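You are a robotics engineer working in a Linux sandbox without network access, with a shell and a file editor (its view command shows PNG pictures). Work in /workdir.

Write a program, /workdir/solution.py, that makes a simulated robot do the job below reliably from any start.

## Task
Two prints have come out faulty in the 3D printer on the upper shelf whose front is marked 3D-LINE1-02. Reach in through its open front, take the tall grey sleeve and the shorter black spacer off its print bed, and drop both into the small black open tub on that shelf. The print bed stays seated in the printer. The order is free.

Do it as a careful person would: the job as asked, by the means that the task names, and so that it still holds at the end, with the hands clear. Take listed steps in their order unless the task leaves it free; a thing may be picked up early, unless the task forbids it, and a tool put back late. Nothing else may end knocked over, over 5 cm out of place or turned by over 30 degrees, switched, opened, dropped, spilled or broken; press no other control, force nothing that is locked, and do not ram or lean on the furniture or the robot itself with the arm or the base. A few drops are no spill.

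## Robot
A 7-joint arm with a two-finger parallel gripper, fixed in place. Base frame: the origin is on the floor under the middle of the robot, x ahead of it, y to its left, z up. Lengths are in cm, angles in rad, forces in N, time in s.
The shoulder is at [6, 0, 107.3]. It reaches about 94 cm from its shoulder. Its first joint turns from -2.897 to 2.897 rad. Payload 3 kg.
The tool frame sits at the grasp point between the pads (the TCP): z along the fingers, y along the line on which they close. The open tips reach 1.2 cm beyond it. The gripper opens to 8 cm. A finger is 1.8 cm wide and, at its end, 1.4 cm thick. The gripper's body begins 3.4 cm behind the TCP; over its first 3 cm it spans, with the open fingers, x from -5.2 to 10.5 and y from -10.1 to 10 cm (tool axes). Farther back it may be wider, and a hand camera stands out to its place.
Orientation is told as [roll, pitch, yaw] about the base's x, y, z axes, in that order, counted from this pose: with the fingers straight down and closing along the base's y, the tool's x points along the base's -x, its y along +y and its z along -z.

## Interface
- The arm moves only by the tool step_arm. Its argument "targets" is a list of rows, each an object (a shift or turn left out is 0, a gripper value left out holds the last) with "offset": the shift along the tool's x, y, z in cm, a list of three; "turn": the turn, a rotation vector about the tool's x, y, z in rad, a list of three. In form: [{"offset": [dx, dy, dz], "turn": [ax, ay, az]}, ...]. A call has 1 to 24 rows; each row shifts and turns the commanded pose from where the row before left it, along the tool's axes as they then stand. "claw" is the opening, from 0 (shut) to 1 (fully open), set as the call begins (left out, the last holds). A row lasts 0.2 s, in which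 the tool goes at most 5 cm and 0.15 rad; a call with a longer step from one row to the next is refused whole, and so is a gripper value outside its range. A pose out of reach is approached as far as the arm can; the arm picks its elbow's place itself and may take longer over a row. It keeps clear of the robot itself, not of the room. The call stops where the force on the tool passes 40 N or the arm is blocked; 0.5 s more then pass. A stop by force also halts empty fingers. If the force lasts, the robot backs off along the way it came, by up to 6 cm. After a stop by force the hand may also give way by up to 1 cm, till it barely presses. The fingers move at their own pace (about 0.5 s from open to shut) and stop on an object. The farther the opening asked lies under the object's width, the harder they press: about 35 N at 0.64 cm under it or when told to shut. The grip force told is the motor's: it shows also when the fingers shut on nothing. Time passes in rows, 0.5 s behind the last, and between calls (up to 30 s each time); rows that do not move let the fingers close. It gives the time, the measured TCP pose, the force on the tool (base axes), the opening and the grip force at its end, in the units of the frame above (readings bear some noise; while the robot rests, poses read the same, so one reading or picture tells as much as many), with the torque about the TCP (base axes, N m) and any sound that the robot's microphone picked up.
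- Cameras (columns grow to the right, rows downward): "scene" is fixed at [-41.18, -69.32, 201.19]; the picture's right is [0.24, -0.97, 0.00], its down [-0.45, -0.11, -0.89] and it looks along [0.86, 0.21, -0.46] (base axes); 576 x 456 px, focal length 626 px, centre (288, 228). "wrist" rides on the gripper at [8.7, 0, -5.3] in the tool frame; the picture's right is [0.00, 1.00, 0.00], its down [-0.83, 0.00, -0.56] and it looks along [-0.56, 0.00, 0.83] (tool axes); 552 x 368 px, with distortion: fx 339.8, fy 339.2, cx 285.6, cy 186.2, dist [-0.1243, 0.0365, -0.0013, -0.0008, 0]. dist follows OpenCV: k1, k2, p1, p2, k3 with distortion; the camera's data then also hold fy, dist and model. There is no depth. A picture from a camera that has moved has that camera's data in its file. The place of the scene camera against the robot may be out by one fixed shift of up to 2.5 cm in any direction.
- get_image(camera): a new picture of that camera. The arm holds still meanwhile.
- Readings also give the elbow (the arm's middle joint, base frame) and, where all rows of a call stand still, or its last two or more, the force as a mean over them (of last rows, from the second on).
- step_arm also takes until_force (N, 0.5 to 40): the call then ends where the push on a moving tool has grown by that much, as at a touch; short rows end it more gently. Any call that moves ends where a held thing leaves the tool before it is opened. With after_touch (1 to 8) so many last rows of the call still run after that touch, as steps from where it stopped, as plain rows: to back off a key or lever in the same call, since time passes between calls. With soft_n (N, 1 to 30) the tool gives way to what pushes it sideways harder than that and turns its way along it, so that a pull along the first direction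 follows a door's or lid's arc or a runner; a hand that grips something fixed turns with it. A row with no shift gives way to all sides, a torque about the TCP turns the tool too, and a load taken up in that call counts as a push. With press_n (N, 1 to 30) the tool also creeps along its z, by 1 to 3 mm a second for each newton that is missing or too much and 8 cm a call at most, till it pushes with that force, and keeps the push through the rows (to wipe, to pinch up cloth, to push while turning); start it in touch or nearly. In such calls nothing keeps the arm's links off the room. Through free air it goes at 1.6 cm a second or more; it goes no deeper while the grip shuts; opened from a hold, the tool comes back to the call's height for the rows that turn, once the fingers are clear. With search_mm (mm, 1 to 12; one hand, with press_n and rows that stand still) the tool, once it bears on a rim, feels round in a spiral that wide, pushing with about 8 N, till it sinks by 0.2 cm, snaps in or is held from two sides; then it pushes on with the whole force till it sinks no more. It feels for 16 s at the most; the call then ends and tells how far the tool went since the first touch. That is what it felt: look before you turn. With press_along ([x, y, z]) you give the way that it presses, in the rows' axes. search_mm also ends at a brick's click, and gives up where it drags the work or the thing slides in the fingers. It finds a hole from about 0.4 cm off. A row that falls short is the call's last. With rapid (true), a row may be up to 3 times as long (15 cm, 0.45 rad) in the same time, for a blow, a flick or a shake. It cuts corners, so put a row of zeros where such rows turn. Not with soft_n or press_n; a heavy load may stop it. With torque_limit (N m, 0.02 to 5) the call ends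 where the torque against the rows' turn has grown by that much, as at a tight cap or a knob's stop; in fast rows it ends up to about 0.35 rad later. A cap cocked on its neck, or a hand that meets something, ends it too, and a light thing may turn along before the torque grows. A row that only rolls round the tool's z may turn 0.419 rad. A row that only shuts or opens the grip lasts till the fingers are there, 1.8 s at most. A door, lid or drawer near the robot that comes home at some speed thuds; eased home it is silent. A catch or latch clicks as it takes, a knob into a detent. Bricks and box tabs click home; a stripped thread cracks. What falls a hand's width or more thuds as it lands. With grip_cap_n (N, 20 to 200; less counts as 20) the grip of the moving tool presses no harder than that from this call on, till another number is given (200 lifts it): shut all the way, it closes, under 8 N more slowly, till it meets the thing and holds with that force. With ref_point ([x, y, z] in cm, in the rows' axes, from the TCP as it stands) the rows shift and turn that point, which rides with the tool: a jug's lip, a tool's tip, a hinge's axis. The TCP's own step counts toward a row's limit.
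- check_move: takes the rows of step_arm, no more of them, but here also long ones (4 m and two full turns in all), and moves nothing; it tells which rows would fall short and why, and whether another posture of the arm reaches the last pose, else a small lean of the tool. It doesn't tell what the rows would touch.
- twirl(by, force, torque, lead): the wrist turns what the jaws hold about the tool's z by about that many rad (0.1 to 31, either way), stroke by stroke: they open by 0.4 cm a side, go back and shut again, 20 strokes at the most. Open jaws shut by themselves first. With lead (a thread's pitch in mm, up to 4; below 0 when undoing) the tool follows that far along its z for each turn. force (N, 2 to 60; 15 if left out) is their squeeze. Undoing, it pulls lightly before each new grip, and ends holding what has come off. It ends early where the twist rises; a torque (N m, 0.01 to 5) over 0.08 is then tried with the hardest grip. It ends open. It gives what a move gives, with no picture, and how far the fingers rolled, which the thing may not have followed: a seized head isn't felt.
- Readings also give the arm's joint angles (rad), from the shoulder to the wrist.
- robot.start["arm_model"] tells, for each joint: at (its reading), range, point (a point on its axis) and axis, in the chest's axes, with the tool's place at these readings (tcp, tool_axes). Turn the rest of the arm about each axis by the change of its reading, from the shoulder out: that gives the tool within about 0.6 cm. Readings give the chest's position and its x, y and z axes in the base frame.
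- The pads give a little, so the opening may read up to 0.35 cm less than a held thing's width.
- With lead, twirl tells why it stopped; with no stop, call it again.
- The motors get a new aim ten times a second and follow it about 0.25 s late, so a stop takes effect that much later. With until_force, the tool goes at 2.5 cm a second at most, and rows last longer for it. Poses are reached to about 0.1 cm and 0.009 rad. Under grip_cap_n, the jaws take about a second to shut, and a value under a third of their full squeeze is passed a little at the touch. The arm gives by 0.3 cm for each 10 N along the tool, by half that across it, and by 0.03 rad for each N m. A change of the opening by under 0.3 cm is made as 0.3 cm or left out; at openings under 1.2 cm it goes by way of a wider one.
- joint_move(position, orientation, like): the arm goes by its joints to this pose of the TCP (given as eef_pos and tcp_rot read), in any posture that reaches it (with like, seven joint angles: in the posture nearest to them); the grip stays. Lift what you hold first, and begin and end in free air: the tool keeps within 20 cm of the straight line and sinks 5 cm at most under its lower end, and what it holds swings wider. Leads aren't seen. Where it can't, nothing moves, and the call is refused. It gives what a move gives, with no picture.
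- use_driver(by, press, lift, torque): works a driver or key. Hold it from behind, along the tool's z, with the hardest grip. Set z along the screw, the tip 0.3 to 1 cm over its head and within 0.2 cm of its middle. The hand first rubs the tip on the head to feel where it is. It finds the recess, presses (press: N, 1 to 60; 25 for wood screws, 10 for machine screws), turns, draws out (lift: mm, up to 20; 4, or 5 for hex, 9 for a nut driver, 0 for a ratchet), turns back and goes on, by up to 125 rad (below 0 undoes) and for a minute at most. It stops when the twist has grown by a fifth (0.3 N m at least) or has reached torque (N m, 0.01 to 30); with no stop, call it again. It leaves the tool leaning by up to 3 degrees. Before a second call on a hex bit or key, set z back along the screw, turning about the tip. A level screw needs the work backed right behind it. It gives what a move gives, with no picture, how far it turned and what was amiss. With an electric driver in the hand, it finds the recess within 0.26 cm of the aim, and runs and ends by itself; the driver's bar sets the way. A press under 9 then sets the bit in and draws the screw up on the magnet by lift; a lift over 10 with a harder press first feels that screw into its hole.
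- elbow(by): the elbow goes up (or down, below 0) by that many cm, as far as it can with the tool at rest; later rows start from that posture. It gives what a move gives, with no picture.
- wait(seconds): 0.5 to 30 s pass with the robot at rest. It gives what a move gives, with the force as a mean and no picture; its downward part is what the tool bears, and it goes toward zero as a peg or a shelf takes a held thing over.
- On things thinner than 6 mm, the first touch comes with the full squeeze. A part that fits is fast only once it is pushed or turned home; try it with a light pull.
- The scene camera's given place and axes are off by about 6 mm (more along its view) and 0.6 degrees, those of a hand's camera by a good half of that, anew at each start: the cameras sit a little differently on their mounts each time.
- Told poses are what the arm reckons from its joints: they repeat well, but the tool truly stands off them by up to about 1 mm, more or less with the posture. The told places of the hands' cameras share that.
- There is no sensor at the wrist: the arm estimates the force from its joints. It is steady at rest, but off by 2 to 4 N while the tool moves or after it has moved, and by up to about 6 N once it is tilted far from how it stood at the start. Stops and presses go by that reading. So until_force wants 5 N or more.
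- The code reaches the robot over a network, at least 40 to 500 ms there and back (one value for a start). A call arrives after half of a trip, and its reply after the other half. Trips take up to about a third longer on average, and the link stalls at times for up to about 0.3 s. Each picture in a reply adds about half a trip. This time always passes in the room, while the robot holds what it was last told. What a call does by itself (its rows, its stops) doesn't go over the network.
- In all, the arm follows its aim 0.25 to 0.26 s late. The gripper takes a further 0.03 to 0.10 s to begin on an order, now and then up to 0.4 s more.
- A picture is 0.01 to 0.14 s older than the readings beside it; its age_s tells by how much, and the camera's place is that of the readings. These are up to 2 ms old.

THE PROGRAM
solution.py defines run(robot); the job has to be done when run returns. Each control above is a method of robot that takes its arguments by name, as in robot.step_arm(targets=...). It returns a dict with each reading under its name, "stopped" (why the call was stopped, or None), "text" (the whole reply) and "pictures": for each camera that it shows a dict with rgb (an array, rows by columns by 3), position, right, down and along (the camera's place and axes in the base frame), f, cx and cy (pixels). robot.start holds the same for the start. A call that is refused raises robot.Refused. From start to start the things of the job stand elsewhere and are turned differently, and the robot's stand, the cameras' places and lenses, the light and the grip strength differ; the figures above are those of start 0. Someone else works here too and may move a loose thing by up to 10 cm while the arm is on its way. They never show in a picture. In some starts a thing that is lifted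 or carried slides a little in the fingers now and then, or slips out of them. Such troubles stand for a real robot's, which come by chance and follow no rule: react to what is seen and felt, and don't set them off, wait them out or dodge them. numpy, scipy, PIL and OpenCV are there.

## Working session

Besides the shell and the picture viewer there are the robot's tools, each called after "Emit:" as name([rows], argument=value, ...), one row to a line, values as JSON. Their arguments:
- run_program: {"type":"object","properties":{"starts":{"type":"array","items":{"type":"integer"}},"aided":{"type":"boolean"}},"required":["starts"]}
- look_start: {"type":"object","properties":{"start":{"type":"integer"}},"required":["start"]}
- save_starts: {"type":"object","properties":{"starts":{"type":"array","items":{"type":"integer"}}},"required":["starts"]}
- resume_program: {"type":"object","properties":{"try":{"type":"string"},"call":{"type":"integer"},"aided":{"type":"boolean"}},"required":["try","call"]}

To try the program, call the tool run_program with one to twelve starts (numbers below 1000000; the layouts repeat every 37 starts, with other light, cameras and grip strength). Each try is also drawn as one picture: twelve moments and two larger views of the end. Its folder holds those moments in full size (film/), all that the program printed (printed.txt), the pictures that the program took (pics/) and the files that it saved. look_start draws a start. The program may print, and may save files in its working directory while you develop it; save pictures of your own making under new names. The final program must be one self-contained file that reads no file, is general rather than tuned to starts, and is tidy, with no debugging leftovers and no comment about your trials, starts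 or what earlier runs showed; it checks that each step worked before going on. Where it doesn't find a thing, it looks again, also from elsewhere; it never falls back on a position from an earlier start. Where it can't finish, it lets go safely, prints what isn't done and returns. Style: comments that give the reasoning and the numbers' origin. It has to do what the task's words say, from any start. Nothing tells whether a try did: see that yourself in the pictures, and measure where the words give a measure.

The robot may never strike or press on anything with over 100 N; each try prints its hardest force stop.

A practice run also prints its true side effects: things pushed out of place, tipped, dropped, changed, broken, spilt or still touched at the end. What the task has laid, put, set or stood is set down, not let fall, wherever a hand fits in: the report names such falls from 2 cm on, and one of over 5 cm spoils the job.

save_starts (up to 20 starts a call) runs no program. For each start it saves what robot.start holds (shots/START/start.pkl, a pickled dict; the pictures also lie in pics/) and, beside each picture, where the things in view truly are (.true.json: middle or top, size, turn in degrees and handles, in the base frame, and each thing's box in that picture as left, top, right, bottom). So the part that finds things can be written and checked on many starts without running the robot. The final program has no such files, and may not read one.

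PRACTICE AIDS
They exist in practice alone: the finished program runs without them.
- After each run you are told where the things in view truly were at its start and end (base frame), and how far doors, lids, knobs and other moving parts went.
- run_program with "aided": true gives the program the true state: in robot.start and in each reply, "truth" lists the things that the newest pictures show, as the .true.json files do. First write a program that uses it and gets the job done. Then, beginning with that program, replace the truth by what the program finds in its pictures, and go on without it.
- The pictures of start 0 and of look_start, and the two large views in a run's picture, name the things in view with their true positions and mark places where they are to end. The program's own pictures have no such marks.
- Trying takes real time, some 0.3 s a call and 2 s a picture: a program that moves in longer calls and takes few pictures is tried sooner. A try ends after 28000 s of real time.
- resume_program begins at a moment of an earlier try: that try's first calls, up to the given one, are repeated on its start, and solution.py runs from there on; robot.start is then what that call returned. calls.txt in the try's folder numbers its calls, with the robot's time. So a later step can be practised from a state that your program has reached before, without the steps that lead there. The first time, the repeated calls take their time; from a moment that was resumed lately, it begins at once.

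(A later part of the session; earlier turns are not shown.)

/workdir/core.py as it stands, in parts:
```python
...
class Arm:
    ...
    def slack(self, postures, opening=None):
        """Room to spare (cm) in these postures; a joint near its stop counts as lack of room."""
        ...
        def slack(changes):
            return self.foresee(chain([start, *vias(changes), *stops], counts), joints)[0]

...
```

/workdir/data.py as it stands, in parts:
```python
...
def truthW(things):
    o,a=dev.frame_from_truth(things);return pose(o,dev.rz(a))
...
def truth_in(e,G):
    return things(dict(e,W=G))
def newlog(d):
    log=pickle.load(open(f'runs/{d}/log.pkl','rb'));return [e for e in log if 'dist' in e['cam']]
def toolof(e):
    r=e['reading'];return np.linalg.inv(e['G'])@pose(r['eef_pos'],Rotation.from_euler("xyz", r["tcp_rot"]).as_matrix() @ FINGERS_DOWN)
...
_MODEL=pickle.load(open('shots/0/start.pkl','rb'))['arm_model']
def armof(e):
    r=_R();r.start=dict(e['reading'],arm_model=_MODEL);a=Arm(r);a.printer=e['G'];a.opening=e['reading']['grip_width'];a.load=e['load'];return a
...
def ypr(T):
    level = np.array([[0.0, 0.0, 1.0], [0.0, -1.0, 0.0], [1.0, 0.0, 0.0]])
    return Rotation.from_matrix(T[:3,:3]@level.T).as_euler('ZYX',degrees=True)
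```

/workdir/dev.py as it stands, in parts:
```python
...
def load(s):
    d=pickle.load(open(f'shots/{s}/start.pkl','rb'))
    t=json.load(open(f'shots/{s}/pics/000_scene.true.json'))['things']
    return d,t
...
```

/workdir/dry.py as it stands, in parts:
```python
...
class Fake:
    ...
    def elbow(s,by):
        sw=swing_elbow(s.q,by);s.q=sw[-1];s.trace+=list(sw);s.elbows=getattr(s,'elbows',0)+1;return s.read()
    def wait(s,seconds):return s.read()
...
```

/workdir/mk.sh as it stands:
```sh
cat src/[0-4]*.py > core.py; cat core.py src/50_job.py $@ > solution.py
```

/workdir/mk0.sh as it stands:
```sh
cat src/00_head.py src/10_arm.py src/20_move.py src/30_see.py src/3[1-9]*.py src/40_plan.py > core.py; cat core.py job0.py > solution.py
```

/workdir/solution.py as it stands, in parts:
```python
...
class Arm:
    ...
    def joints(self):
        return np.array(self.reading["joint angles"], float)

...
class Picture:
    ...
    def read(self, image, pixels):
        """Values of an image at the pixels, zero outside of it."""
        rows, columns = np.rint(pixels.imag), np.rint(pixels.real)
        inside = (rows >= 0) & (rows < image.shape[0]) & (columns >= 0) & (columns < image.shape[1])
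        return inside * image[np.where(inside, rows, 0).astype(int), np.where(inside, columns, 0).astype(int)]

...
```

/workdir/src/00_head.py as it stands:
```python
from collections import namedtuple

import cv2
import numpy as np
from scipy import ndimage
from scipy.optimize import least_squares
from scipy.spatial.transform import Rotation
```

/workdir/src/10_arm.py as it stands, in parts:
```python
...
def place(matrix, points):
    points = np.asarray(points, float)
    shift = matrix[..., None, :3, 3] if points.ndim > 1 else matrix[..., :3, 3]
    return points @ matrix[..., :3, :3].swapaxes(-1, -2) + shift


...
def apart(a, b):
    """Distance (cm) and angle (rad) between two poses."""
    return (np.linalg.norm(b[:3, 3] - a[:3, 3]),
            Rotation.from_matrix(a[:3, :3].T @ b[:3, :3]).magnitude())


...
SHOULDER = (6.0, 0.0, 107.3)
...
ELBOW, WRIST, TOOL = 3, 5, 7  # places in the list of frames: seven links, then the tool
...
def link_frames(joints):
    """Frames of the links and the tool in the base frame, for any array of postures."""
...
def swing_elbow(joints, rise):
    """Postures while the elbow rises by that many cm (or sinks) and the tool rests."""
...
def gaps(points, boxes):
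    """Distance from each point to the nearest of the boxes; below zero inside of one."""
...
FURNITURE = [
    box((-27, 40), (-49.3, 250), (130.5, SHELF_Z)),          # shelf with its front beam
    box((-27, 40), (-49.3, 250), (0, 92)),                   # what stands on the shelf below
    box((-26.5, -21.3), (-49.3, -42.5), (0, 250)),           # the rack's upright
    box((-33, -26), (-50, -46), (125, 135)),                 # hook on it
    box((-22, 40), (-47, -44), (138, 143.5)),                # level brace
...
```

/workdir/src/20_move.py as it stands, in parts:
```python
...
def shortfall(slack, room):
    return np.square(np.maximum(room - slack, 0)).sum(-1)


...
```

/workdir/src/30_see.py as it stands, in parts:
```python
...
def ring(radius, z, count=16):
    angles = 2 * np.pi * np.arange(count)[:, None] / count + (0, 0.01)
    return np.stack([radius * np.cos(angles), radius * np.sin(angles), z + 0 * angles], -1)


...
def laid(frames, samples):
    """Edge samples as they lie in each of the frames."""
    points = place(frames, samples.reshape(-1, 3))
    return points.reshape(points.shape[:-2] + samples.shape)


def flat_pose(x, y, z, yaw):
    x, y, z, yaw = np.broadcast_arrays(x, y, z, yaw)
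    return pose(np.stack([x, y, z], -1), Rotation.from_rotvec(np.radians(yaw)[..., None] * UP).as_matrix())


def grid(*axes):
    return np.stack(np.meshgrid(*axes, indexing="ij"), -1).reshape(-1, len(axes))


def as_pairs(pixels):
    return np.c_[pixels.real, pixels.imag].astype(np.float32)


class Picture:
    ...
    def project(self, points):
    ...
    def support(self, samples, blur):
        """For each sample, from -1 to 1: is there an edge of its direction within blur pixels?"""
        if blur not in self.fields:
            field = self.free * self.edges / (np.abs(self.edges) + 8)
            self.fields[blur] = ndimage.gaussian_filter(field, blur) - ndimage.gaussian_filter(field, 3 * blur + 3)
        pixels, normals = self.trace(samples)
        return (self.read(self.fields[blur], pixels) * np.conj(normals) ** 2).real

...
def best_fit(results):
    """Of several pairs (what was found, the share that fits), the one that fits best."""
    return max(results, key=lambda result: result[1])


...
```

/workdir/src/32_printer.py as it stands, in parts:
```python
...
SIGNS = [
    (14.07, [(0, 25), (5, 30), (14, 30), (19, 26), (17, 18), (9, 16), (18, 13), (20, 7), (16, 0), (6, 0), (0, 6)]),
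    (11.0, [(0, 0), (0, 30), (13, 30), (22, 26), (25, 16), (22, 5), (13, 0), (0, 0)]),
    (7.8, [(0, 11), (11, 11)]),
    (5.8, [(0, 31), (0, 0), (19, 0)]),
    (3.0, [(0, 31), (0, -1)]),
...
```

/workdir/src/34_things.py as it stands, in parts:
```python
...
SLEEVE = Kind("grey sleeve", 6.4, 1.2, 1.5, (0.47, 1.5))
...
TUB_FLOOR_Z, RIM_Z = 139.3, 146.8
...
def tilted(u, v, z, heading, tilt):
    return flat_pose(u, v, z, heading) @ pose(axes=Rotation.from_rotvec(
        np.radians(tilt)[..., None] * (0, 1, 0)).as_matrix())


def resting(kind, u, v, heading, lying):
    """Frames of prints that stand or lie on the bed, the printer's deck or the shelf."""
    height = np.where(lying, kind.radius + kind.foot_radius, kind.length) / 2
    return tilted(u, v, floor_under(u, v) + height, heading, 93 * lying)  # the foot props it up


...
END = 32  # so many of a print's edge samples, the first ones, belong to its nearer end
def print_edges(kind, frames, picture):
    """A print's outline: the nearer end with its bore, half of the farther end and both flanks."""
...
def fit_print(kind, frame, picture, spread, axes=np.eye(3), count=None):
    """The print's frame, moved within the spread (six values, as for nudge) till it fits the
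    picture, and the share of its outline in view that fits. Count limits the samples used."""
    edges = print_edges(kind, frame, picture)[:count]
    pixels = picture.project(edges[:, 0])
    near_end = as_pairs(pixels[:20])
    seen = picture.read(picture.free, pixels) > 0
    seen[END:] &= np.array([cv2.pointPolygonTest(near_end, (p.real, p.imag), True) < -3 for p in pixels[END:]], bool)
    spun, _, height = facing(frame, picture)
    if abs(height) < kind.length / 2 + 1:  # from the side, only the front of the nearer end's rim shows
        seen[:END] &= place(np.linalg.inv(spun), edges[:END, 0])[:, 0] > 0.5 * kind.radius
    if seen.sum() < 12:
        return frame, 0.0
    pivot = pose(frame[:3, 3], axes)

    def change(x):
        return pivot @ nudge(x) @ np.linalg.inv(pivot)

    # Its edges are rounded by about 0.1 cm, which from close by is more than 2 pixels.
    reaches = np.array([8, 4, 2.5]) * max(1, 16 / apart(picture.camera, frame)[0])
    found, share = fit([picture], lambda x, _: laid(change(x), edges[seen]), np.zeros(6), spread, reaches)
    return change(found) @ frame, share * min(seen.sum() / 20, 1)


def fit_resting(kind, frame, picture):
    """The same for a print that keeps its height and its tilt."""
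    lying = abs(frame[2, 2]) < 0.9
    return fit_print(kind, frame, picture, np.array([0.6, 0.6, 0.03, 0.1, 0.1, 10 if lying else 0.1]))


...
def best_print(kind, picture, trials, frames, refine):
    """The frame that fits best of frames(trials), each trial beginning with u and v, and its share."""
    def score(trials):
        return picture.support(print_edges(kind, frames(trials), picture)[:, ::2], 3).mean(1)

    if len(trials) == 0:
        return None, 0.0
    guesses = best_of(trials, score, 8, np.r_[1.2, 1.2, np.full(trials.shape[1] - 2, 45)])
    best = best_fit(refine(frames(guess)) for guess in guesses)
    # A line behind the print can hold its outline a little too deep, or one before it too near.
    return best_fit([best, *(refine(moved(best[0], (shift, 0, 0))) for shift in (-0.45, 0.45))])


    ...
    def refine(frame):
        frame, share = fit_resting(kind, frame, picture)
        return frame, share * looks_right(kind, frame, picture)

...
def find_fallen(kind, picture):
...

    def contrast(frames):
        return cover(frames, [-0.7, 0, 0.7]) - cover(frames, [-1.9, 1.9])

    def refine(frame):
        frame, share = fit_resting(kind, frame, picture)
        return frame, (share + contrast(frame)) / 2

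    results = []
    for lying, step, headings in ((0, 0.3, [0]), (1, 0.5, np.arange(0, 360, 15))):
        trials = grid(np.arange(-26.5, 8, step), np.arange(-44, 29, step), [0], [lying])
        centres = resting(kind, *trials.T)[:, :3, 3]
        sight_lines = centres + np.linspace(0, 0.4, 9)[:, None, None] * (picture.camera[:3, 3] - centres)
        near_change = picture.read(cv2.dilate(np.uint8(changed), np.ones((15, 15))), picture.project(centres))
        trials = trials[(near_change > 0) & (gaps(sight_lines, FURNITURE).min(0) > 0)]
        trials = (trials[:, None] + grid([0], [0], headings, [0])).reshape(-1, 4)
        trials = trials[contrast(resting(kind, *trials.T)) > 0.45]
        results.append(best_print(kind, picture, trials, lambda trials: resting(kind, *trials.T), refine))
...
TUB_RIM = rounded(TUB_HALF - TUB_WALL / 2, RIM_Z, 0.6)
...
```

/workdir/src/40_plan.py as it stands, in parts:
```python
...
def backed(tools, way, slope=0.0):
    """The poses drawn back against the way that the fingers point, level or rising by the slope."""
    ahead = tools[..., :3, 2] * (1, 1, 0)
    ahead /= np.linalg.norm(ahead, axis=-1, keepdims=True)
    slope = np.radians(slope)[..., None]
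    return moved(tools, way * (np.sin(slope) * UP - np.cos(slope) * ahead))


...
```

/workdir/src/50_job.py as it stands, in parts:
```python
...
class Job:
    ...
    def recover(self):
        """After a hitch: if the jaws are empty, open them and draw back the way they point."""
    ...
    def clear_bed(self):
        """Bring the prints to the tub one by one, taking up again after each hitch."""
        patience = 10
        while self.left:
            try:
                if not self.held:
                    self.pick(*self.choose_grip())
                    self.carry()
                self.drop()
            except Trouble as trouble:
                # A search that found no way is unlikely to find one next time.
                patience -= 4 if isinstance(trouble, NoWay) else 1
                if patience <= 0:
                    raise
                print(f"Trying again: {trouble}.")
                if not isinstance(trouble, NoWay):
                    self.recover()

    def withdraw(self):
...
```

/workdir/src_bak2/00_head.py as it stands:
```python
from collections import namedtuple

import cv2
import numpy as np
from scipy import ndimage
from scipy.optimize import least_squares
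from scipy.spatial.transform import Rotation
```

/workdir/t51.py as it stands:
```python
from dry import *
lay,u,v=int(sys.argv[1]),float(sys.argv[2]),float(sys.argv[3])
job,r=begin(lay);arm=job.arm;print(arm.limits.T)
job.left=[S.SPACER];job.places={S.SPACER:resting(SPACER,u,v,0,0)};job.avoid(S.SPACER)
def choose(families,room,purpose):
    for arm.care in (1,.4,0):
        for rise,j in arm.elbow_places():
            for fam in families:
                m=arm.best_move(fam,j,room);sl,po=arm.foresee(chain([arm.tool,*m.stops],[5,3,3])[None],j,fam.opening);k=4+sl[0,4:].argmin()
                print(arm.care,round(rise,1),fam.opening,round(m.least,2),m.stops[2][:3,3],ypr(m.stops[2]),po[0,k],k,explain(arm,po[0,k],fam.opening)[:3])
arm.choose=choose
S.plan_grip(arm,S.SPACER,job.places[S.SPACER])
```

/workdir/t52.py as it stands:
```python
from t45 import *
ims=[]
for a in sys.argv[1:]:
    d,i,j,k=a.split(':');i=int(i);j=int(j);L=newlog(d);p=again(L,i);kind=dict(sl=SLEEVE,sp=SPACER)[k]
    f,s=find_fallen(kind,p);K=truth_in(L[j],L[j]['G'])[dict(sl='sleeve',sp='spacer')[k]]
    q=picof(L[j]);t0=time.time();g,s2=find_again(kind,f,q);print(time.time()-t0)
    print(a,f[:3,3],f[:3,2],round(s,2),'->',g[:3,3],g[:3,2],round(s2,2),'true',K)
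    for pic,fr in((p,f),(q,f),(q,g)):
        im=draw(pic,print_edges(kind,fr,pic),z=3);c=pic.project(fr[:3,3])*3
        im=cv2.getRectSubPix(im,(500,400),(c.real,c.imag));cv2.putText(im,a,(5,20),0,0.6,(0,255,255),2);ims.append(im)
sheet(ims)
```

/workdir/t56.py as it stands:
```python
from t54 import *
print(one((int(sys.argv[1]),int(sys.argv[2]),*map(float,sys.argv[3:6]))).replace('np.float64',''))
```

```bash
cd /workdir && export OMP_NUM_THREADS=1; cat > t58.py <<'E'
from data import *
import sys
np.set_printoptions(suppress=True,precision=2,linewidth=200)
L=newlog(sys.argv[1])
for i,e in enumerate(L): print(i,e['tag'][:18],np.array(e['reading']['joint angles']),np.array(e['reading']['elbow']),ypr(toolof(e)).round())
E
python t58.py 025_start51; python - <<'E'
from data import *
np.set_printoptions(suppress=True,precision=2,linewidth=200)
e=newlog('025_start51')[17];arm=armof(e)
for w in(4,-4,9,-9):
    s=swing_elbow(arm.joints,w);print(w,len(s),s[-1],link_frames(s[-1])[ELBOW,:3,3],arm.slack(s).round(1))
E
grep -c elbow runs/025*/calls.txt
```

```text
0 survey<run [ 0.29 -0.49  0.1   1.67 -0.89  1.15 -2.22] [ -1.47  -1.4  139.11] [-29.  20.   0.]
1 look_from<survey [ 0.42 -0.94 -0.37  1.97 -0.74  1.09 -2.73] [-11.89 -11.19 132.19] [-22.  30.  -0.]
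2 look_from<survey [ 0.34 -0.55 -0.56  1.73 -0.92  0.8  -2.51] [ -2.5   -7.7  137.92] [-40.  20.   0.]
3 look_from<survey [ 0.38 -0.28 -0.65  1.46 -0.74  1.   -2.52] [  5.68  -5.5  139.5 ] [-49.  30.  -0.]
4 look_from<survey [ 0.48 -0.68 -0.5   1.9  -0.84  0.76 -2.6 ] [ -4.89 -10.1  136.4 ] [-21.  22.   0.]
5 look_from<survey [ 0.71 -0.59 -0.5   1.86 -0.73  0.57 -2.69] [ -0.3 -10.7 137.5] [-1. 16.  0.]
6 sight<pick [ 0.98 -0.45 -0.83  1.71 -0.5   0.55 -2.96] [  6.08 -10.59 138.2 ] [ 3. 21. -0.]
7 sight<pick [ 1.1  -0.33 -0.98  1.6  -0.39  0.53 -3.03] [  9.3   -8.51 138.69] [ 2. 21. -0.]
8 sight<pick [ 1.31 -0.21 -1.25  1.51 -0.19  0.5  -3.14] [ 12.51  -5.92 138.79] [ 2. 22.  0.]
9 aim<drop [ 0.35  0.31 -1.19  1.13  0.3   0.82 -3.15] [ 20.4   -2.91 136.5 ] [-42.  29.  -1.]
10 aim<drop [ 0.37  0.3  -1.21  1.15  0.28  0.76 -3.12] [ 20.1  -2.7 136.6] [-42.  27.   1.]
11 check_tub<drop [ 0.37  0.32 -1.22  1.14  0.3   0.77 -3.13] [ 20.5   -2.71 136.5 ] [-42.  27.   0.]
12 look_again<check_t [ 1.68  0.57 -2.54  1.76  0.56  0.65 -3.37] [  9.41  11.8  137.61] [-40.  20.   0.]
13 look_again<seek_pr [ 2.4   0.58 -2.67  1.86  0.71  0.57 -3.6 ] [  0.4   10.3  137.81] [-2. 16. -0.]
14 sight<pick [ 2.24  0.41 -2.4   1.67  0.53  0.69 -3.42] [  6.1    8.79 138.7 ] [ 1. 27. -0.]
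15 sight<pick [ 2.14  0.28 -2.26  1.57  0.41  0.66 -3.35] [  9.3    6.7  139.11] [ 2. 27.  0.]
16 sight<pick [ 2.03  0.13 -2.07  1.48  0.2   0.64 -3.23] [ 12.4    3.41 139.08] [ 2. 27.  0.]
17 look_again<seek_pr [ 2.36  0.59 -2.66  1.85  0.74  0.59 -3.62] [  0.61  10.79 137.6 ] [-2. 16. -0.]
18 look_again<seek_pr [ 2.36  0.58 -2.65  1.85  0.75  0.58 -3.62] [  0.61  10.71 137.71] [-2. 16.  0.]
19 look_again<seek_pr [ 2.37  0.59 -2.66  1.86  0.75  0.58 -3.62] [  0.51  10.8  137.57] [-2. 16.  0.]
4 8 [ 2.78  0.51 -2.92  1.89  0.34  0.48 -3.38] [ -1.27   4.68 138.79] [-0.4  0.4  1.3  1.5  0.6 -0.4 -1.4 -2.4]
-4 10 [ 1.81  0.82 -2.47  1.8   1.25  0.9  -3.84] [  6.6   19.28 133.66] [-0.4 -1.2 -1.9 -2.6 -3.3 -3.9 -4.5 -5.  -5.4 -5.8]
9 8 [ 2.78  0.51 -2.92  1.89  0.34  0.48 -3.38] [ -1.27   4.68 138.79] [-0.4  0.4  1.3  1.5  0.6 -0.4 -1.4 -2.4]
-9 17 [ 1.43  1.05 -2.5   1.79  1.6   1.23 -3.88] [ 14.38  23.26 128.64] [-0.4 -1.2 -1.9 -2.6 -3.3 -3.9 -4.5 -5.  -5.4 -5.8 -6.2 -6.5 -6.7 -6.8 -6.9 -6.9 -6.9]
runs/025_start41/calls.txt:0
runs/025_start43/calls.txt:0
runs/025_start47/calls.txt:0
runs/025_start51/calls.txt:0
runs/025_start76/calls.txt:0
runs/025_start85/calls.txt:0
runs/025_start86/calls.txt:0
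runs/025_start88/calls.txt:0
runs/025_start89/calls.txt:0
runs/025_start90/calls.txt:0
runs/025_start91/calls.txt:0
runs/025_start92/calls.txt:0
```

```bash
cd /workdir && export OMP_NUM_THREADS=1; cat > t59.py <<'E'
from data import *
import sys
np.set_printoptions(suppress=True,precision=2,linewidth=200)
lim=np.array(_MODEL['range']) if '_MODEL' in dir() else np.array(pickle.load(open('shots/0/start.pkl','rb'))['arm_model']['range'])
for d in sorted(sum([glob.glob(f'runs/{a}*') for a in sys.argv[1:]],[])):
    d=os.path.basename(d);L=newlog(d);prev={};s=''
    for i,e in enumerate(L):
        if not e['truth'] or i<5:continue
        K=truth_in(e,L[-1]['G'])
        for k,(p,t) in K.items():
            if k in prev and np.linalg.norm(p-prev[k][1])>2.5 and abs(p[2]-prev[k][1][2])<.1 and not any(x['held'] for x in L[prev[k][0]:i+1]) and not (L[i-1]['tag'].startswith('sight') and e['tag'].startswith('look_again')):
                s+=f" {k} moved {prev[k][0]}({L[prev[k][0]]['tag'][:9]})->{i}({e['tag'][:9]}) to {p.round(1)} tool {toolof(e)[:3,3].round(0)}"
            prev[k]=(i,p)
    q=np.array([e['reading']['joint angles'] for e in L]);ts=np.minimum(q-lim[:,0],lim[:,1]-q).min(0)
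    if s or ts[[0,2,6]].min()<.2: print(d,ts[[0,2,6]],s)
E
python t59.py 018 019 020 021 025
```

```text
018_start74 [1.32 1.34 0.8 ]  spacer moved 12(look_agai)->13(sight<pic) to [  2.3   4.8 150.5] tool [-12.   8. 152.]
019_start46 [1.37 1.19 0.84]  spacer moved 13(look_agai)->14(sight<pic) to [ -0.5   9.1 150.5] tool [-12.   7. 152.]
019_start77 [1.44 2.33 0.34]  spacer moved 12(look_agai)->13(sight<pic) to [  1.5   8.1 150.5] tool [-12.   7. 152.]
019_start81 [1.87 1.58 0.79]  spacer moved 16(look_agai)->17(sight<pic) to [  1.    8.2 150.5] tool [-12.   8. 152.]
019_start87 [0.75 1.57 0.37]  spacer moved 12(look_agai)->13(sight<pic) to [  0.4   5.2 150.5] tool [-12.   7. 152.]
019_start97 [0.43 0.23 0.15] 
020_start39 [1.91 1.78 1.07]  spacer moved 16(sight<pic)->17(sight<pic) to [  2.3   8.4 150.5] tool [ -8.   7. 152.]
020_start47 [1.32 2.39 0.86]  spacer moved 15(look_agai)->16(sight<pic) to [  1.7   7.2 150.5] tool [-12.   7. 152.]
021_start40 [0.09 0.43 0.  ] 
021_start43 [1.47 1.82 0.05] 
021_start44 [1.88 1.38 0.67]  spacer moved 11(look_agai)->12(sight<pic) to [  3.1  10.5 150.5] tool [-12.   8. 152.]
021_start49 [1.83 2.19 0.39]  spacer moved 12(look_agai)->13(sight<pic) to [ -2.   12.6 150.5] tool [-12.   7. 152.]
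021_start51 [0.4  0.11 0.04] 
025_start41 [2.42 2.05 0.25]  spacer moved 16(look_agai)->17(sight<pic) to [ -0.9   4.3 150.5] tool [-12.   8. 152.]
025_start47 [0.89 1.97 0.13] 
025_start51 [0.47 0.19 0.02] 
025_start89 [2.47 2.46 0.42]  spacer moved 11(look_agai)->12(sight<pic) to [  2.5   8.8 150.5] tool [-12.   7. 152.]
025_start91 [0.84 1.81 0.12] 
025_start92 [1.04 2.33 0.5 ]  spacer moved 13(look_agai)->14(sight<pic) to [  0.8   8.4 150.5] tool [-12.   7. 152.]
```

```bash
cd /workdir && export OMP_NUM_THREADS=1; python t51.py 3 3.0 8.5 2>&1 | cut -c1-250 | sed 's/np.float64//g' | tail -22; python -c "
from data import *
for l in (3,13,23):
    d,t=dev.load(l);W=truthW(t);print(l,place(np.linalg.inv(W),SHOULDER))"
```

```text
[[-2.86 -1.73 -2.86  0.6  -2.86  0.15 -3.65]
 [ 2.86  1.73  2.86  3.04  2.86  3.12  2.08]]
1 0 5.5 -1.85 [  2.68   8.47 151.52] [ 6.05 16.18 -0.  ] [ 0.99  0.57 -0.18  0.7   0.14  0.59 -3.18] 10 [(-1.85, (4.0, 0.0, 3.5, 0.0), 10), (-1.78, (5.0, 0.0, 0.0, 1.5), 10), (-1.32, (4.0, 0.0, 8.3, 0.0), 10)]
1 0 3.5 -1.85 [  2.68   8.47 151.52] [ 6.05 16.18 -0.  ] [ 0.99  0.57 -0.18  0.7   0.14  0.59 -3.18] 10 [(-1.85, (4.0, 0.0, 3.5, 0.0), 10), (-1.78, (5.0, 0.0, 0.0, 1.5), 10), (-1.32, (4.0, 0.0, 8.3, 0.0), 10)]
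0.4 0 5.5 -0.92 [  2.58   8.47 152.2 ] [ 4.66 14.34  0.  ] [ 0.97  0.62 -0.15  0.6   0.08  0.61 -3.12] 7 [(-0.92, 'joint', 3), (-0.29, (4.0, 0.0, 3.5, 0.0), 10), (-0.26, (5.0, 0.0, 0.0, 1.5), 10)]
0.4 0 3.5 -0.92 [  2.58   8.47 152.2 ] [ 4.66 14.34  0.  ] [ 0.97  0.62 -0.15  0.6   0.08  0.61 -3.12] 7 [(-0.92, 'joint', 3), (-0.29, (4.0, 0.0, 3.5, 0.0), 10), (-0.26, (5.0, 0.0, 0.0, 1.5), 10)]
0 0 5.5 -0.41 [  2.39   8.48 151.98] [ 2.1  14.57  0.  ] [ 0.97  0.54 -0.13  0.75 -0.05  0.54 -3.03] 10 [(-0.41, (7.0, -3.2, 0.0, -5.4), 13), (-0.41, (7.0, -3.2, 0.0, -5.4), 14), (-0.26, (4.0, 0.0, 8.3, 0.0), 10)]
0 0 3.5 -0.41 [  2.39   8.48 151.98] [ 2.1  14.57  0.  ] [ 0.97  0.54 -0.13  0.75 -0.05  0.54 -3.03] 10 [(-0.41, (7.0, -3.2, 0.0, -5.4), 13), (-0.41, (7.0, -3.2, 0.0, -5.4), 14), (-0.26, (4.0, 0.0, 8.3, 0.0), 10)]
3 [-77.26128778  -0.62218254 107.3       ]
13 [-77.19057711  -5.64264069 107.3       ]
23 [-75.5   3.6 107.3]
```

```bash
cd /workdir && export OMP_NUM_THREADS=1; python - <<'E'
import re,glob
def sub(f,a,b):
    s=open(f).read();assert s.count(a)==1,(f,a,s.count(a));open(f,'w').write(s.replace(a,b))
sub('src/00_head.py','from collections import namedtuple\n','''"""Take the grey sleeve and the black spacer off the bed of printer 3D-LINE1-02 and drop them in the tub.

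The scene camera places the printer roughly. The arm then turns its hand so that the camera is on
top, and with that camera measures the printer, reads its marking and finds the tub and the prints.
The pictures have no depth, so each thing is found by fitting its known outline to their edges.
Each print is gripped from the front, carried low to the tub and let go in its mouth. If a print
is moved, slips or misses the tub, it is sought again and taken up from where it is.

The printer's opening is hardly taller than the hand, so each move is first played through on a
model of the arm and the furniture. Lengths are in cm; angles are in degrees, except for joints.
"""
from collections import namedtuple
''')
sub('src/50_job.py','''        patience = 10
        while self.left:
            try:
                if not self.held:
''','''        patience, upset = 10, False
        while self.left:
            try:
                if upset:
                    self.recover()
                    upset = False
                if not self.held:
''')
sub('src/50_job.py','''                patience -= 4 if isinstance(trouble, NoWay) else 1
                if patience <= 0:
                    raise
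                print(f"Trying again: {trouble}.")
                if not isinstance(trouble, NoWay):
                    self.recover()
''','''                upset = not isinstance(trouble, NoWay)
                patience -= 1 if upset else 4
                if patience <= 0:
                    raise
                print(f"Trying again: {trouble}.")
''')
for f in glob.glob('src/*.py'):
    s=open(f).read()
    s=re.sub(r'\btrials\b','options',s);s=re.sub(r'\bTrials\b','Options',s);s=re.sub(r'\btrial\b','option',s)
    open(f,'w').write(s)
E
sh mk.sh; awk 'length>108{print FILENAME": "FNR": "length": "$0}' src/*.py; python - <<'E'
import ast,re
s=open('/workdir/solution.py').read();t=ast.parse(s)
names=set()
for n in ast.walk(t):
    if isinstance(n,(ast.FunctionDef,ast.ClassDef)):names.add(n.name)
    if isinstance(n,ast.Name) and isinstance(n.ctx,ast.Store):names.add(n.id)
    if isinstance(n,ast.arg):names.add(n.arg)
print([n for n in names if len(re.findall(r'\b'+n+r'\b',s))<2])
for f in ast.walk(t):
    if isinstance(f,ast.FunctionDef):
        used={n.id for n in ast.walk(f) if isinstance(n,ast.Name) and isinstance(n.ctx,ast.Load)}
        st={n.id for n in ast.walk(f) if isinstance(n,ast.Name) and isinstance(n.ctx,ast.Store)}|{a.arg for a in f.args.args}
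        if st-used-{'_','self'}:print(f.name,st-used-{'_','self'})
E
python -m pyflakes solution.py 2>&1 | head
```

```text
src/20_move.py: 207: 114:             return -((lack * (0.3 + 3 * steps)).sum(1) + 7 * shortfall(slack, 1.0) + 30 * np.square(steps).sum(1))
src/30_see.py: 114: 110:         return inside * image[np.where(inside, rows, 0).astype(int), np.where(inside, columns, 0).astype(int)]
src/30_see.py: 124: 115:             self.fields[blur] = ndimage.gaussian_filter(field, blur) - ndimage.gaussian_filter(field, 3 * blur + 3)
src/32_printer.py: 28: 115:     (14.07, [(0, 25), (5, 30), (14, 30), (19, 26), (17, 18), (9, 16), (18, 13), (20, 7), (16, 0), (6, 0), (0, 6)]),
src/32_printer.py: 39: 110: MARKING = [strokes([(FRONT_U, v - x / 10, 140.43 + y / 10) for x, y in corners], 0.4) for v, corners in SIGNS]
src/32_printer.py: 59: 109:     options = grid(np.arange(-20, 111, 2.5), np.arange(-100, 101, 2.5), [-1.5, 1.5], np.arange(-36, 37, 4.0))
src/32_printer.py: 92: 114:         return sum(picture.support(laid(flat_pose(*options.T), edges[::3]), blur).mean(1) for picture in pictures)
src/34_things.py: 53: 111:                              np.roll(ring(*far, 20), 5, 0)[:11], *flanks]) for near, far in (ends, ends[::-1])]
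src/34_things.py: 64: 117:     seen[END:] &= np.array([cv2.pointPolygonTest(near_end, (p.real, p.imag), True) < -3 for p in pixels[END:]], bool)
src/34_things.py: 138: 120:         return picture.read(changed, pixels).mean(-1) / np.maximum(picture.read(picture.compared, pixels).mean(-1), 0.7)
src/34_things.py: 152: 110:         near_change = picture.read(cv2.dilate(np.uint8(changed), np.ones((15, 15))), picture.project(centres))
src/34_things.py: 156: 109:         results.append(best_print(kind, picture, options, lambda options: resting(kind, *options.T), refine))
src/34_things.py: 168: 114:     return best_fit([(frame, share), best_print(kind, picture, options, lambda options: resting(kind, *options.T),
src/34_things.py: 182: 110:     options = grid(np.arange(-2, 2.1, 0.2), np.arange(-3.4, 3.5, 0.2), [TUB_FLOOR_Z + SLEEVE.length / 2], [0])
src/34_things.py: 185: 109:         return picture.support(print_edges(SLEEVE, tub @ flat_pose(*options.T), picture)[:, :END], 2).mean(1)
src/34_things.py: 215: 115:         return sum(picture.support(laid(flat_pose(*options.T), TUB_RIM[::2]), 2.5).mean(1) for picture in pictures)
src/40_plan.py: 81: 109:             value = play - np.square((options - wish) / spread).sum(1) / 6 - np.square((yaw - easy_yaw) / 60)
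src/50_job.py: 9: 111: TUB_VIEWS = [((-12, -37, 145), *view) for view in ((30, -40, 20), (25, -50, 30), (22, -35, 36), (22, -65, 36))]
src/50_job.py: 173: 109:         if apart(frame, former)[0] > tolerance or abs(frame[:3, 2] @ former[:3, 2]) < np.cos(np.radians(10)):
[]
python3.13: No module named pyflakes
```

```bash
cd /workdir && export OMP_NUM_THREADS=1; python - <<'E'
def sub(f,a,b):
    s=open(f).read();assert s.count(a)==1,(f,a,s.count(a));open(f,'w').write(s.replace(a,b))
sub('src/00_head.py','from collections import namedtuple\n','from collections import namedtuple\nfrom functools import partial\n')
sub('src/20_move.py','''            return -((lack * (0.3 + 3 * steps)).sum(1) + 7 * shortfall(slack, 1.0) + 30 * np.square(steps).sum(1))
''','''            return -(lack * (0.3 + 3 * steps) + 30 * np.square(steps)).sum(1) - 7 * shortfall(slack, 1.0)
''')
sub('src/30_see.py','''        return inside * image[np.where(inside, rows, 0).astype(int), np.where(inside, columns, 0).astype(int)]
''','''        return inside * image[tuple(np.where(inside, [rows, columns], 0).astype(int))]
''')
sub('src/30_see.py','''            self.fields[blur] = ndimage.gaussian_filter(field, blur) - ndimage.gaussian_filter(field, 3 * blur + 3)
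''','''            near, far = (ndimage.gaussian_filter(field, width) for width in (blur, 3 * blur + 3))
            self.fields[blur] = near - far  # so that a region full of edges gives no support
''')
sub('src/32_printer.py','''(20, 7), (16, 0), (6, 0), (0, 6)]),''','''(20, 7), (16, 0), (6, 0),
             (0, 6)]),''')
sub('src/32_printer.py','''for x, y in corners], 0.4) for v, corners in SIGNS]''','''for x, y in corners], 0.4)
           for v, corners in SIGNS]''')
sub('src/32_printer.py','''    options = grid(np.arange(-20, 111, 2.5), np.arange(-100, 101, 2.5), [-1.5, 1.5], np.arange(-36, 37, 4.0))
''','''    options = grid(np.arange(-20, 111, 2.5), np.arange(-100, 101, 2.5), [-1.5, 1.5], np.arange(-36, 37, 4))
''')
sub('src/32_printer.py','''        return sum(picture.support(laid(flat_pose(*options.T), edges[::3]), blur).mean(1) for picture in pictures)
''','''        samples = laid(flat_pose(*options.T), edges[::3])
        return sum(picture.support(samples, 4).mean(1) for picture in pictures)
''')
sub('src/32_printer.py','''    def score(options, blur):
''','''    def score(options):
''')
sub('src/32_printer.py','''lambda options: score(options, 4), 3, 1.5)''','''score, 3, 1.5)''')
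f='src/34_things.py'
sub(f,'''                             np.roll(ring(*far, 20), 5, 0)[:11], *flanks]) for near, far in (ends, ends[::-1])]
''','''                             np.roll(ring(*far, 20), 5, 0)[:11], *flanks])
             for near, far in (ends, ends[::-1])]
''')
sub(f,'''    near_end = as_pairs(pixels[:20])
    seen = picture.read(picture.free, pixels) > 0
    seen[END:] &= np.array([cv2.pointPolygonTest(near_end, (p.real, p.imag), True) < -3 for p in pixels[END:]], bool)
''','''    seen = picture.read(picture.free, pixels) > 0
    for k in range(END, len(pixels)):  # the nearer end hides what lies behind it
        seen[k] &= cv2.pointPolygonTest(as_pairs(pixels[:20]), (pixels[k].real, pixels[k].imag), True) < -3
''')
sub(f,'''        return picture.read(changed, pixels).mean(-1) / np.maximum(picture.read(picture.compared, pixels).mean(-1), 0.7)
''','''        in_view = picture.read(picture.compared, pixels).mean(-1)
        return picture.read(changed, pixels).mean(-1) / np.maximum(in_view, 0.7)
''')
sub(f,'''        near_change = picture.read(cv2.dilate(np.uint8(changed), np.ones((15, 15))), picture.project(centres))
        options = options[(near_change > 0) & (gaps(sight_lines, FURNITURE).min(0) > 0)]
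''','''        in_sight = gaps(sight_lines, FURNITURE).min(0) > 0
        options = options[in_sight & (picture.read(near_change, picture.project(centres)) > 0)]
''')
sub(f,'''    results = []
    for lying, step''','''    results, near_change = [], cv2.dilate(np.uint8(changed), np.ones((15, 15)))
    for lying, step''')
sub(f,'''results.append(best_print(kind, picture, options, lambda options: resting(kind, *options.T), refine))''','''results.append(best_print(kind, picture, options, partial(resting, kind), refine))''')
sub(f,'''    return best_print(kind, picture, options, lambda options: resting(kind, *options.T), refine)''','''    return best_print(kind, picture, options, partial(resting, kind), refine)''')
sub(f,'''    return best_fit([(frame, share), best_print(kind, picture, options, lambda options: resting(kind, *options.T),
                                                lambda frame: fit_resting(kind, frame, picture))])
''','''    refine = partial(fit_resting, kind, picture=picture)
    return best_fit([(frame, share), best_print(kind, picture, options, partial(resting, kind), refine)])
''')
sub(f,'''lambda options: tub @ tilted(*options.T),''','''lambda *option: tub @ tilted(*option),''')
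sub(f,'''print_edges(kind, frames(options), picture)''','''print_edges(kind, frames(*options.T), picture)''')
sub(f,'''refine(frames(guess)) for''','''refine(frames(*guess)) for''')
sub(f,'''    """The frame that fits best of frames(options), each option beginning with u and v, and its share."""''','''    """The best fitting frames(*option), each option beginning with u and v, and its share."""''')
sub(f,'''    options = grid(np.arange(-2, 2.1, 0.2), np.arange(-3.4, 3.5, 0.2), [TUB_FLOOR_Z + SLEEVE.length / 2], [0])

    def score(options):
        return picture.support(print_edges(SLEEVE, tub @ flat_pose(*options.T), picture)[:, :END], 2).mean(1)
''','''    height = TUB_FLOOR_Z + SLEEVE.length / 2
    options = grid(np.arange(-2, 2.1, 0.2), np.arange(-3.4, 3.5, 0.2), [height], [0])

    def score(options):
        edges = print_edges(SLEEVE, tub @ flat_pose(*options.T), picture)
        return picture.support(edges[:, :END], 2).mean(1)
''')
sub(f,'''        return sum(picture.support(laid(flat_pose(*options.T), TUB_RIM[::2]), 2.5).mean(1) for picture in pictures)
''','''        samples = laid(flat_pose(*options.T), TUB_RIM[::2])
        return sum(picture.support(samples, 2.5).mean(1) for picture in pictures)
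''')
sub('src/40_plan.py','''            value = play - np.square((options - wish) / spread).sum(1) / 6 - np.square((yaw - easy_yaw) / 60)
            return [backed(above, 7, slope), above, grips], value, np.inf
''','''            cost = np.square((options - wish) / spread).sum(1) / 6 + np.square((yaw - easy_yaw) / 60)
            return [backed(above, 7, slope), above, grips], play - cost, np.inf
''')
sub('src/50_job.py','''TUB_VIEWS = [((-12, -37, 145), *view) for view in ((30''','''TUB_VIEWS = [((-12, -37, 145), *view)
             for view in ((30''')
sub('src/50_job.py','''        if apart(frame, former)[0] > tolerance or abs(frame[:3, 2] @ former[:3, 2]) < np.cos(np.radians(10)):
''','''        parallel = abs(frame[:3, 2] @ former[:3, 2]) > np.cos(np.radians(10))
        if apart(frame, former)[0] > tolerance or not parallel:
''')
E
sh mk.sh; awk 'length>108{print FILENAME": "FNR": "length}' src/*.py; python t52.py 021_start43:15:16:sp 021_start51:11:14:sl
cat > probe.py <<'E'

np.set_printoptions(suppress=True, precision=2, linewidth=200)
def run(robot):
    r = robot.wait(seconds=0.5)
    for wish in (-4, 4, 4, -4):
        q = np.array(r['joint angles']); sw = swing_elbow(q, wish); rise = float(np.diff(link_frames(sw[[0, -1]])[:, ELBOW, 2, 3])[0])
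        if abs(rise) < 0.5: print('skip', wish, rise); continue
        r = robot.elbow(by=rise)
        print(wish, round(rise, 1), 'from', q, 'foreseen', sw[-1], link_frames(sw[-1])[ELBOW, :3, 3], 'real', np.array(r['joint angles']), r['elbow'], r['stopped'], r['eef_pos'])
E
sh mk.sh probe.py; grep -n get_image runs/025_start51/calls.txt | sed -n '6p;12p;13p'
```

```text
0.44884490966796875
021_start43:15:16:sp [-10.02 -18.91 145.8 ] [ 0.78  0.63 -0.05] 0.69 -> [ -9.61 -19.51 145.8 ] [-0.71 -0.7  -0.05] 0.87 true (array([ -9.68, -19.43, 145.8 ]), 95)
0.3794713020324707
021_start51:11:14:sl [-22.37 -35.9  140.25] [-0.82 -0.57 -0.05] 0.67 -> [-22.24 -35.9  140.25] [ 0.81  0.58 -0.05] 0.67 true (array([-22.14, -35.7 , 140.3 ]), 93)
14:14 48.4 s get_image
33:33 98.4 s get_image
35:35 106.3 s get_image
```

Emit:
resume_program(try="025_start51", call=14)

```text
start 51: the program ran to its end; ended at 55 s after 5 calls; force stops 0; side effects: none; picture: runs/026_start51/film.png
truly, at the start (base frame, cm): printed sleeve middle [72.0, -5.0, 151.7], turned -90.0 degrees; purge tub middle [67.4, -41.4, 142.8], turned 31.0 degrees; printed spacer middle [71.5, 4.0, 150.5], turned -90.0 degrees; upper right printer start key middle [60.0, -23.4, 141.7], slid to -0.0 (shut 0.0, open 0.2); upper right printer bed-down key middle [60.0, -28.2, 141.7], slid to -0.0 (shut 0.0, open 0.2); print bed middle [76.5, -3.6, 148.1], turned -90.0 degrees; upper right printer bed lift middle [80.1, -3.6, 146.6], slid to -0.0 (shut -0.2, open 16.9); upper right printer middle [76.5, -3.6, 157.2], turned -90.0 degrees
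truly, at the end (base frame, cm): printed sleeve middle [72.0, -5.0, 151.7], turned -90.0 degrees; purge tub middle [67.4, -41.4, 142.8], turned 31.0 degrees; printed spacer middle [71.5, 4.0, 150.5], turned -90.0 degrees; print bed middle [76.5, -3.6, 148.1], turned -90.0 degrees; upper right printer middle [76.5, -3.6, 157.2], turned -90.0 degrees; upper right printer bed lift middle [80.1, -3.6, 146.6], slid to -0.0 (shut -0.2, open 16.9); upper right printer start key middle [60.0, -23.4, 141.7], slid to -0.0 (shut 0.0, open 0.2); upper right printer top lid middle [75.3, -3.6, 175.2], turned to -0.0 degrees (shut 0.0, open 100.0); upper right printer bed-down key middle [60.0, -28.2, 141.7], slid to -0.0 (shut 0.0, open 0.2); upper right printer print head middle [76.5, 16.9, 169.2], slid to -20.5 (shut -21.1, open 21.1)
truly, parts that move: upper right printer start key slides from 0 (shut) to 2 (open) mm: -0 at the start, -0 to -0 on the way, -0 at the end; upper right printer bed-down key slides from 0 (shut) to 2 (open) mm: -0 at the start, -0 to -0 on the way, -0 at the end; upper right printer bed lift slides from -2 (shut) to 169 (open) mm: -0 at the start, -0 to -0 on the way, -0 at the end; upper right printer top lid turns from 0 (shut) to 100 (open) degrees: -0 at the start, -0 to -0 on the way, -0 at the end; upper right printer print head slides from -211 (shut) to 211 (open) mm: -205 at the start, -205 to -205 on the way, -205 at the end
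-4 -4.0 from [ 0.71 -0.59 -0.5   1.86 -0.73  0.57 -2.69] foreseen [ 1.24 -0.82 -0.68  1.81 -1.24  0.87 -2.47] [  4.82 -19.46 133.5 ] real [ 1.21 -0.81 -0.68  1.81 -1.21  0.85 -2.48] [4.33, -19.0, 133.81] None [57.05, -2.41, 156.05]
4 4.0 from [ 1.21 -0.81 -0.68  1.81 -1.21  0.85 -2.48] foreseen [ 0.64 -0.58 -0.47  1.87 -0.66  0.55 -2.73] [ -0.67  -9.54 137.82] real [ 0.73 -0.6  -0.51  1.86 -0.74  0.58 -2.68] [-0.21, -10.91, 137.4] None [57.06, -2.34, 156.08]
4 1.4 from [ 0.73 -0.6  -0.51  1.86 -0.74  0.58 -2.68] foreseen [ 0.25 -0.51 -0.22  1.9  -0.27  0.46 -2.97] [ -1.66  -3.83 138.82] real [ 0.47 -0.54 -0.36  1.88 -0.48  0.5  -2.84] [-1.2, -7.0, 138.4] None [57.11, -2.4, 156.09]
-4 -4.0 from [ 0.47 -0.54 -0.36  1.88 -0.48  0.5  -2.84] foreseen [ 1.16 -0.78 -0.67  1.81 -1.16  0.81 -2.49] [  3.63 -18.13 134.36] real [ 1.14 -0.77 -0.67  1.81 -1.14  0.8  -2.5 ] [3.41, -17.81, 134.62] None [57.08, -2.39, 156.08]
```

```bash
cd /workdir && sh mk.sh devlog.py
```

```text
(no output)
```

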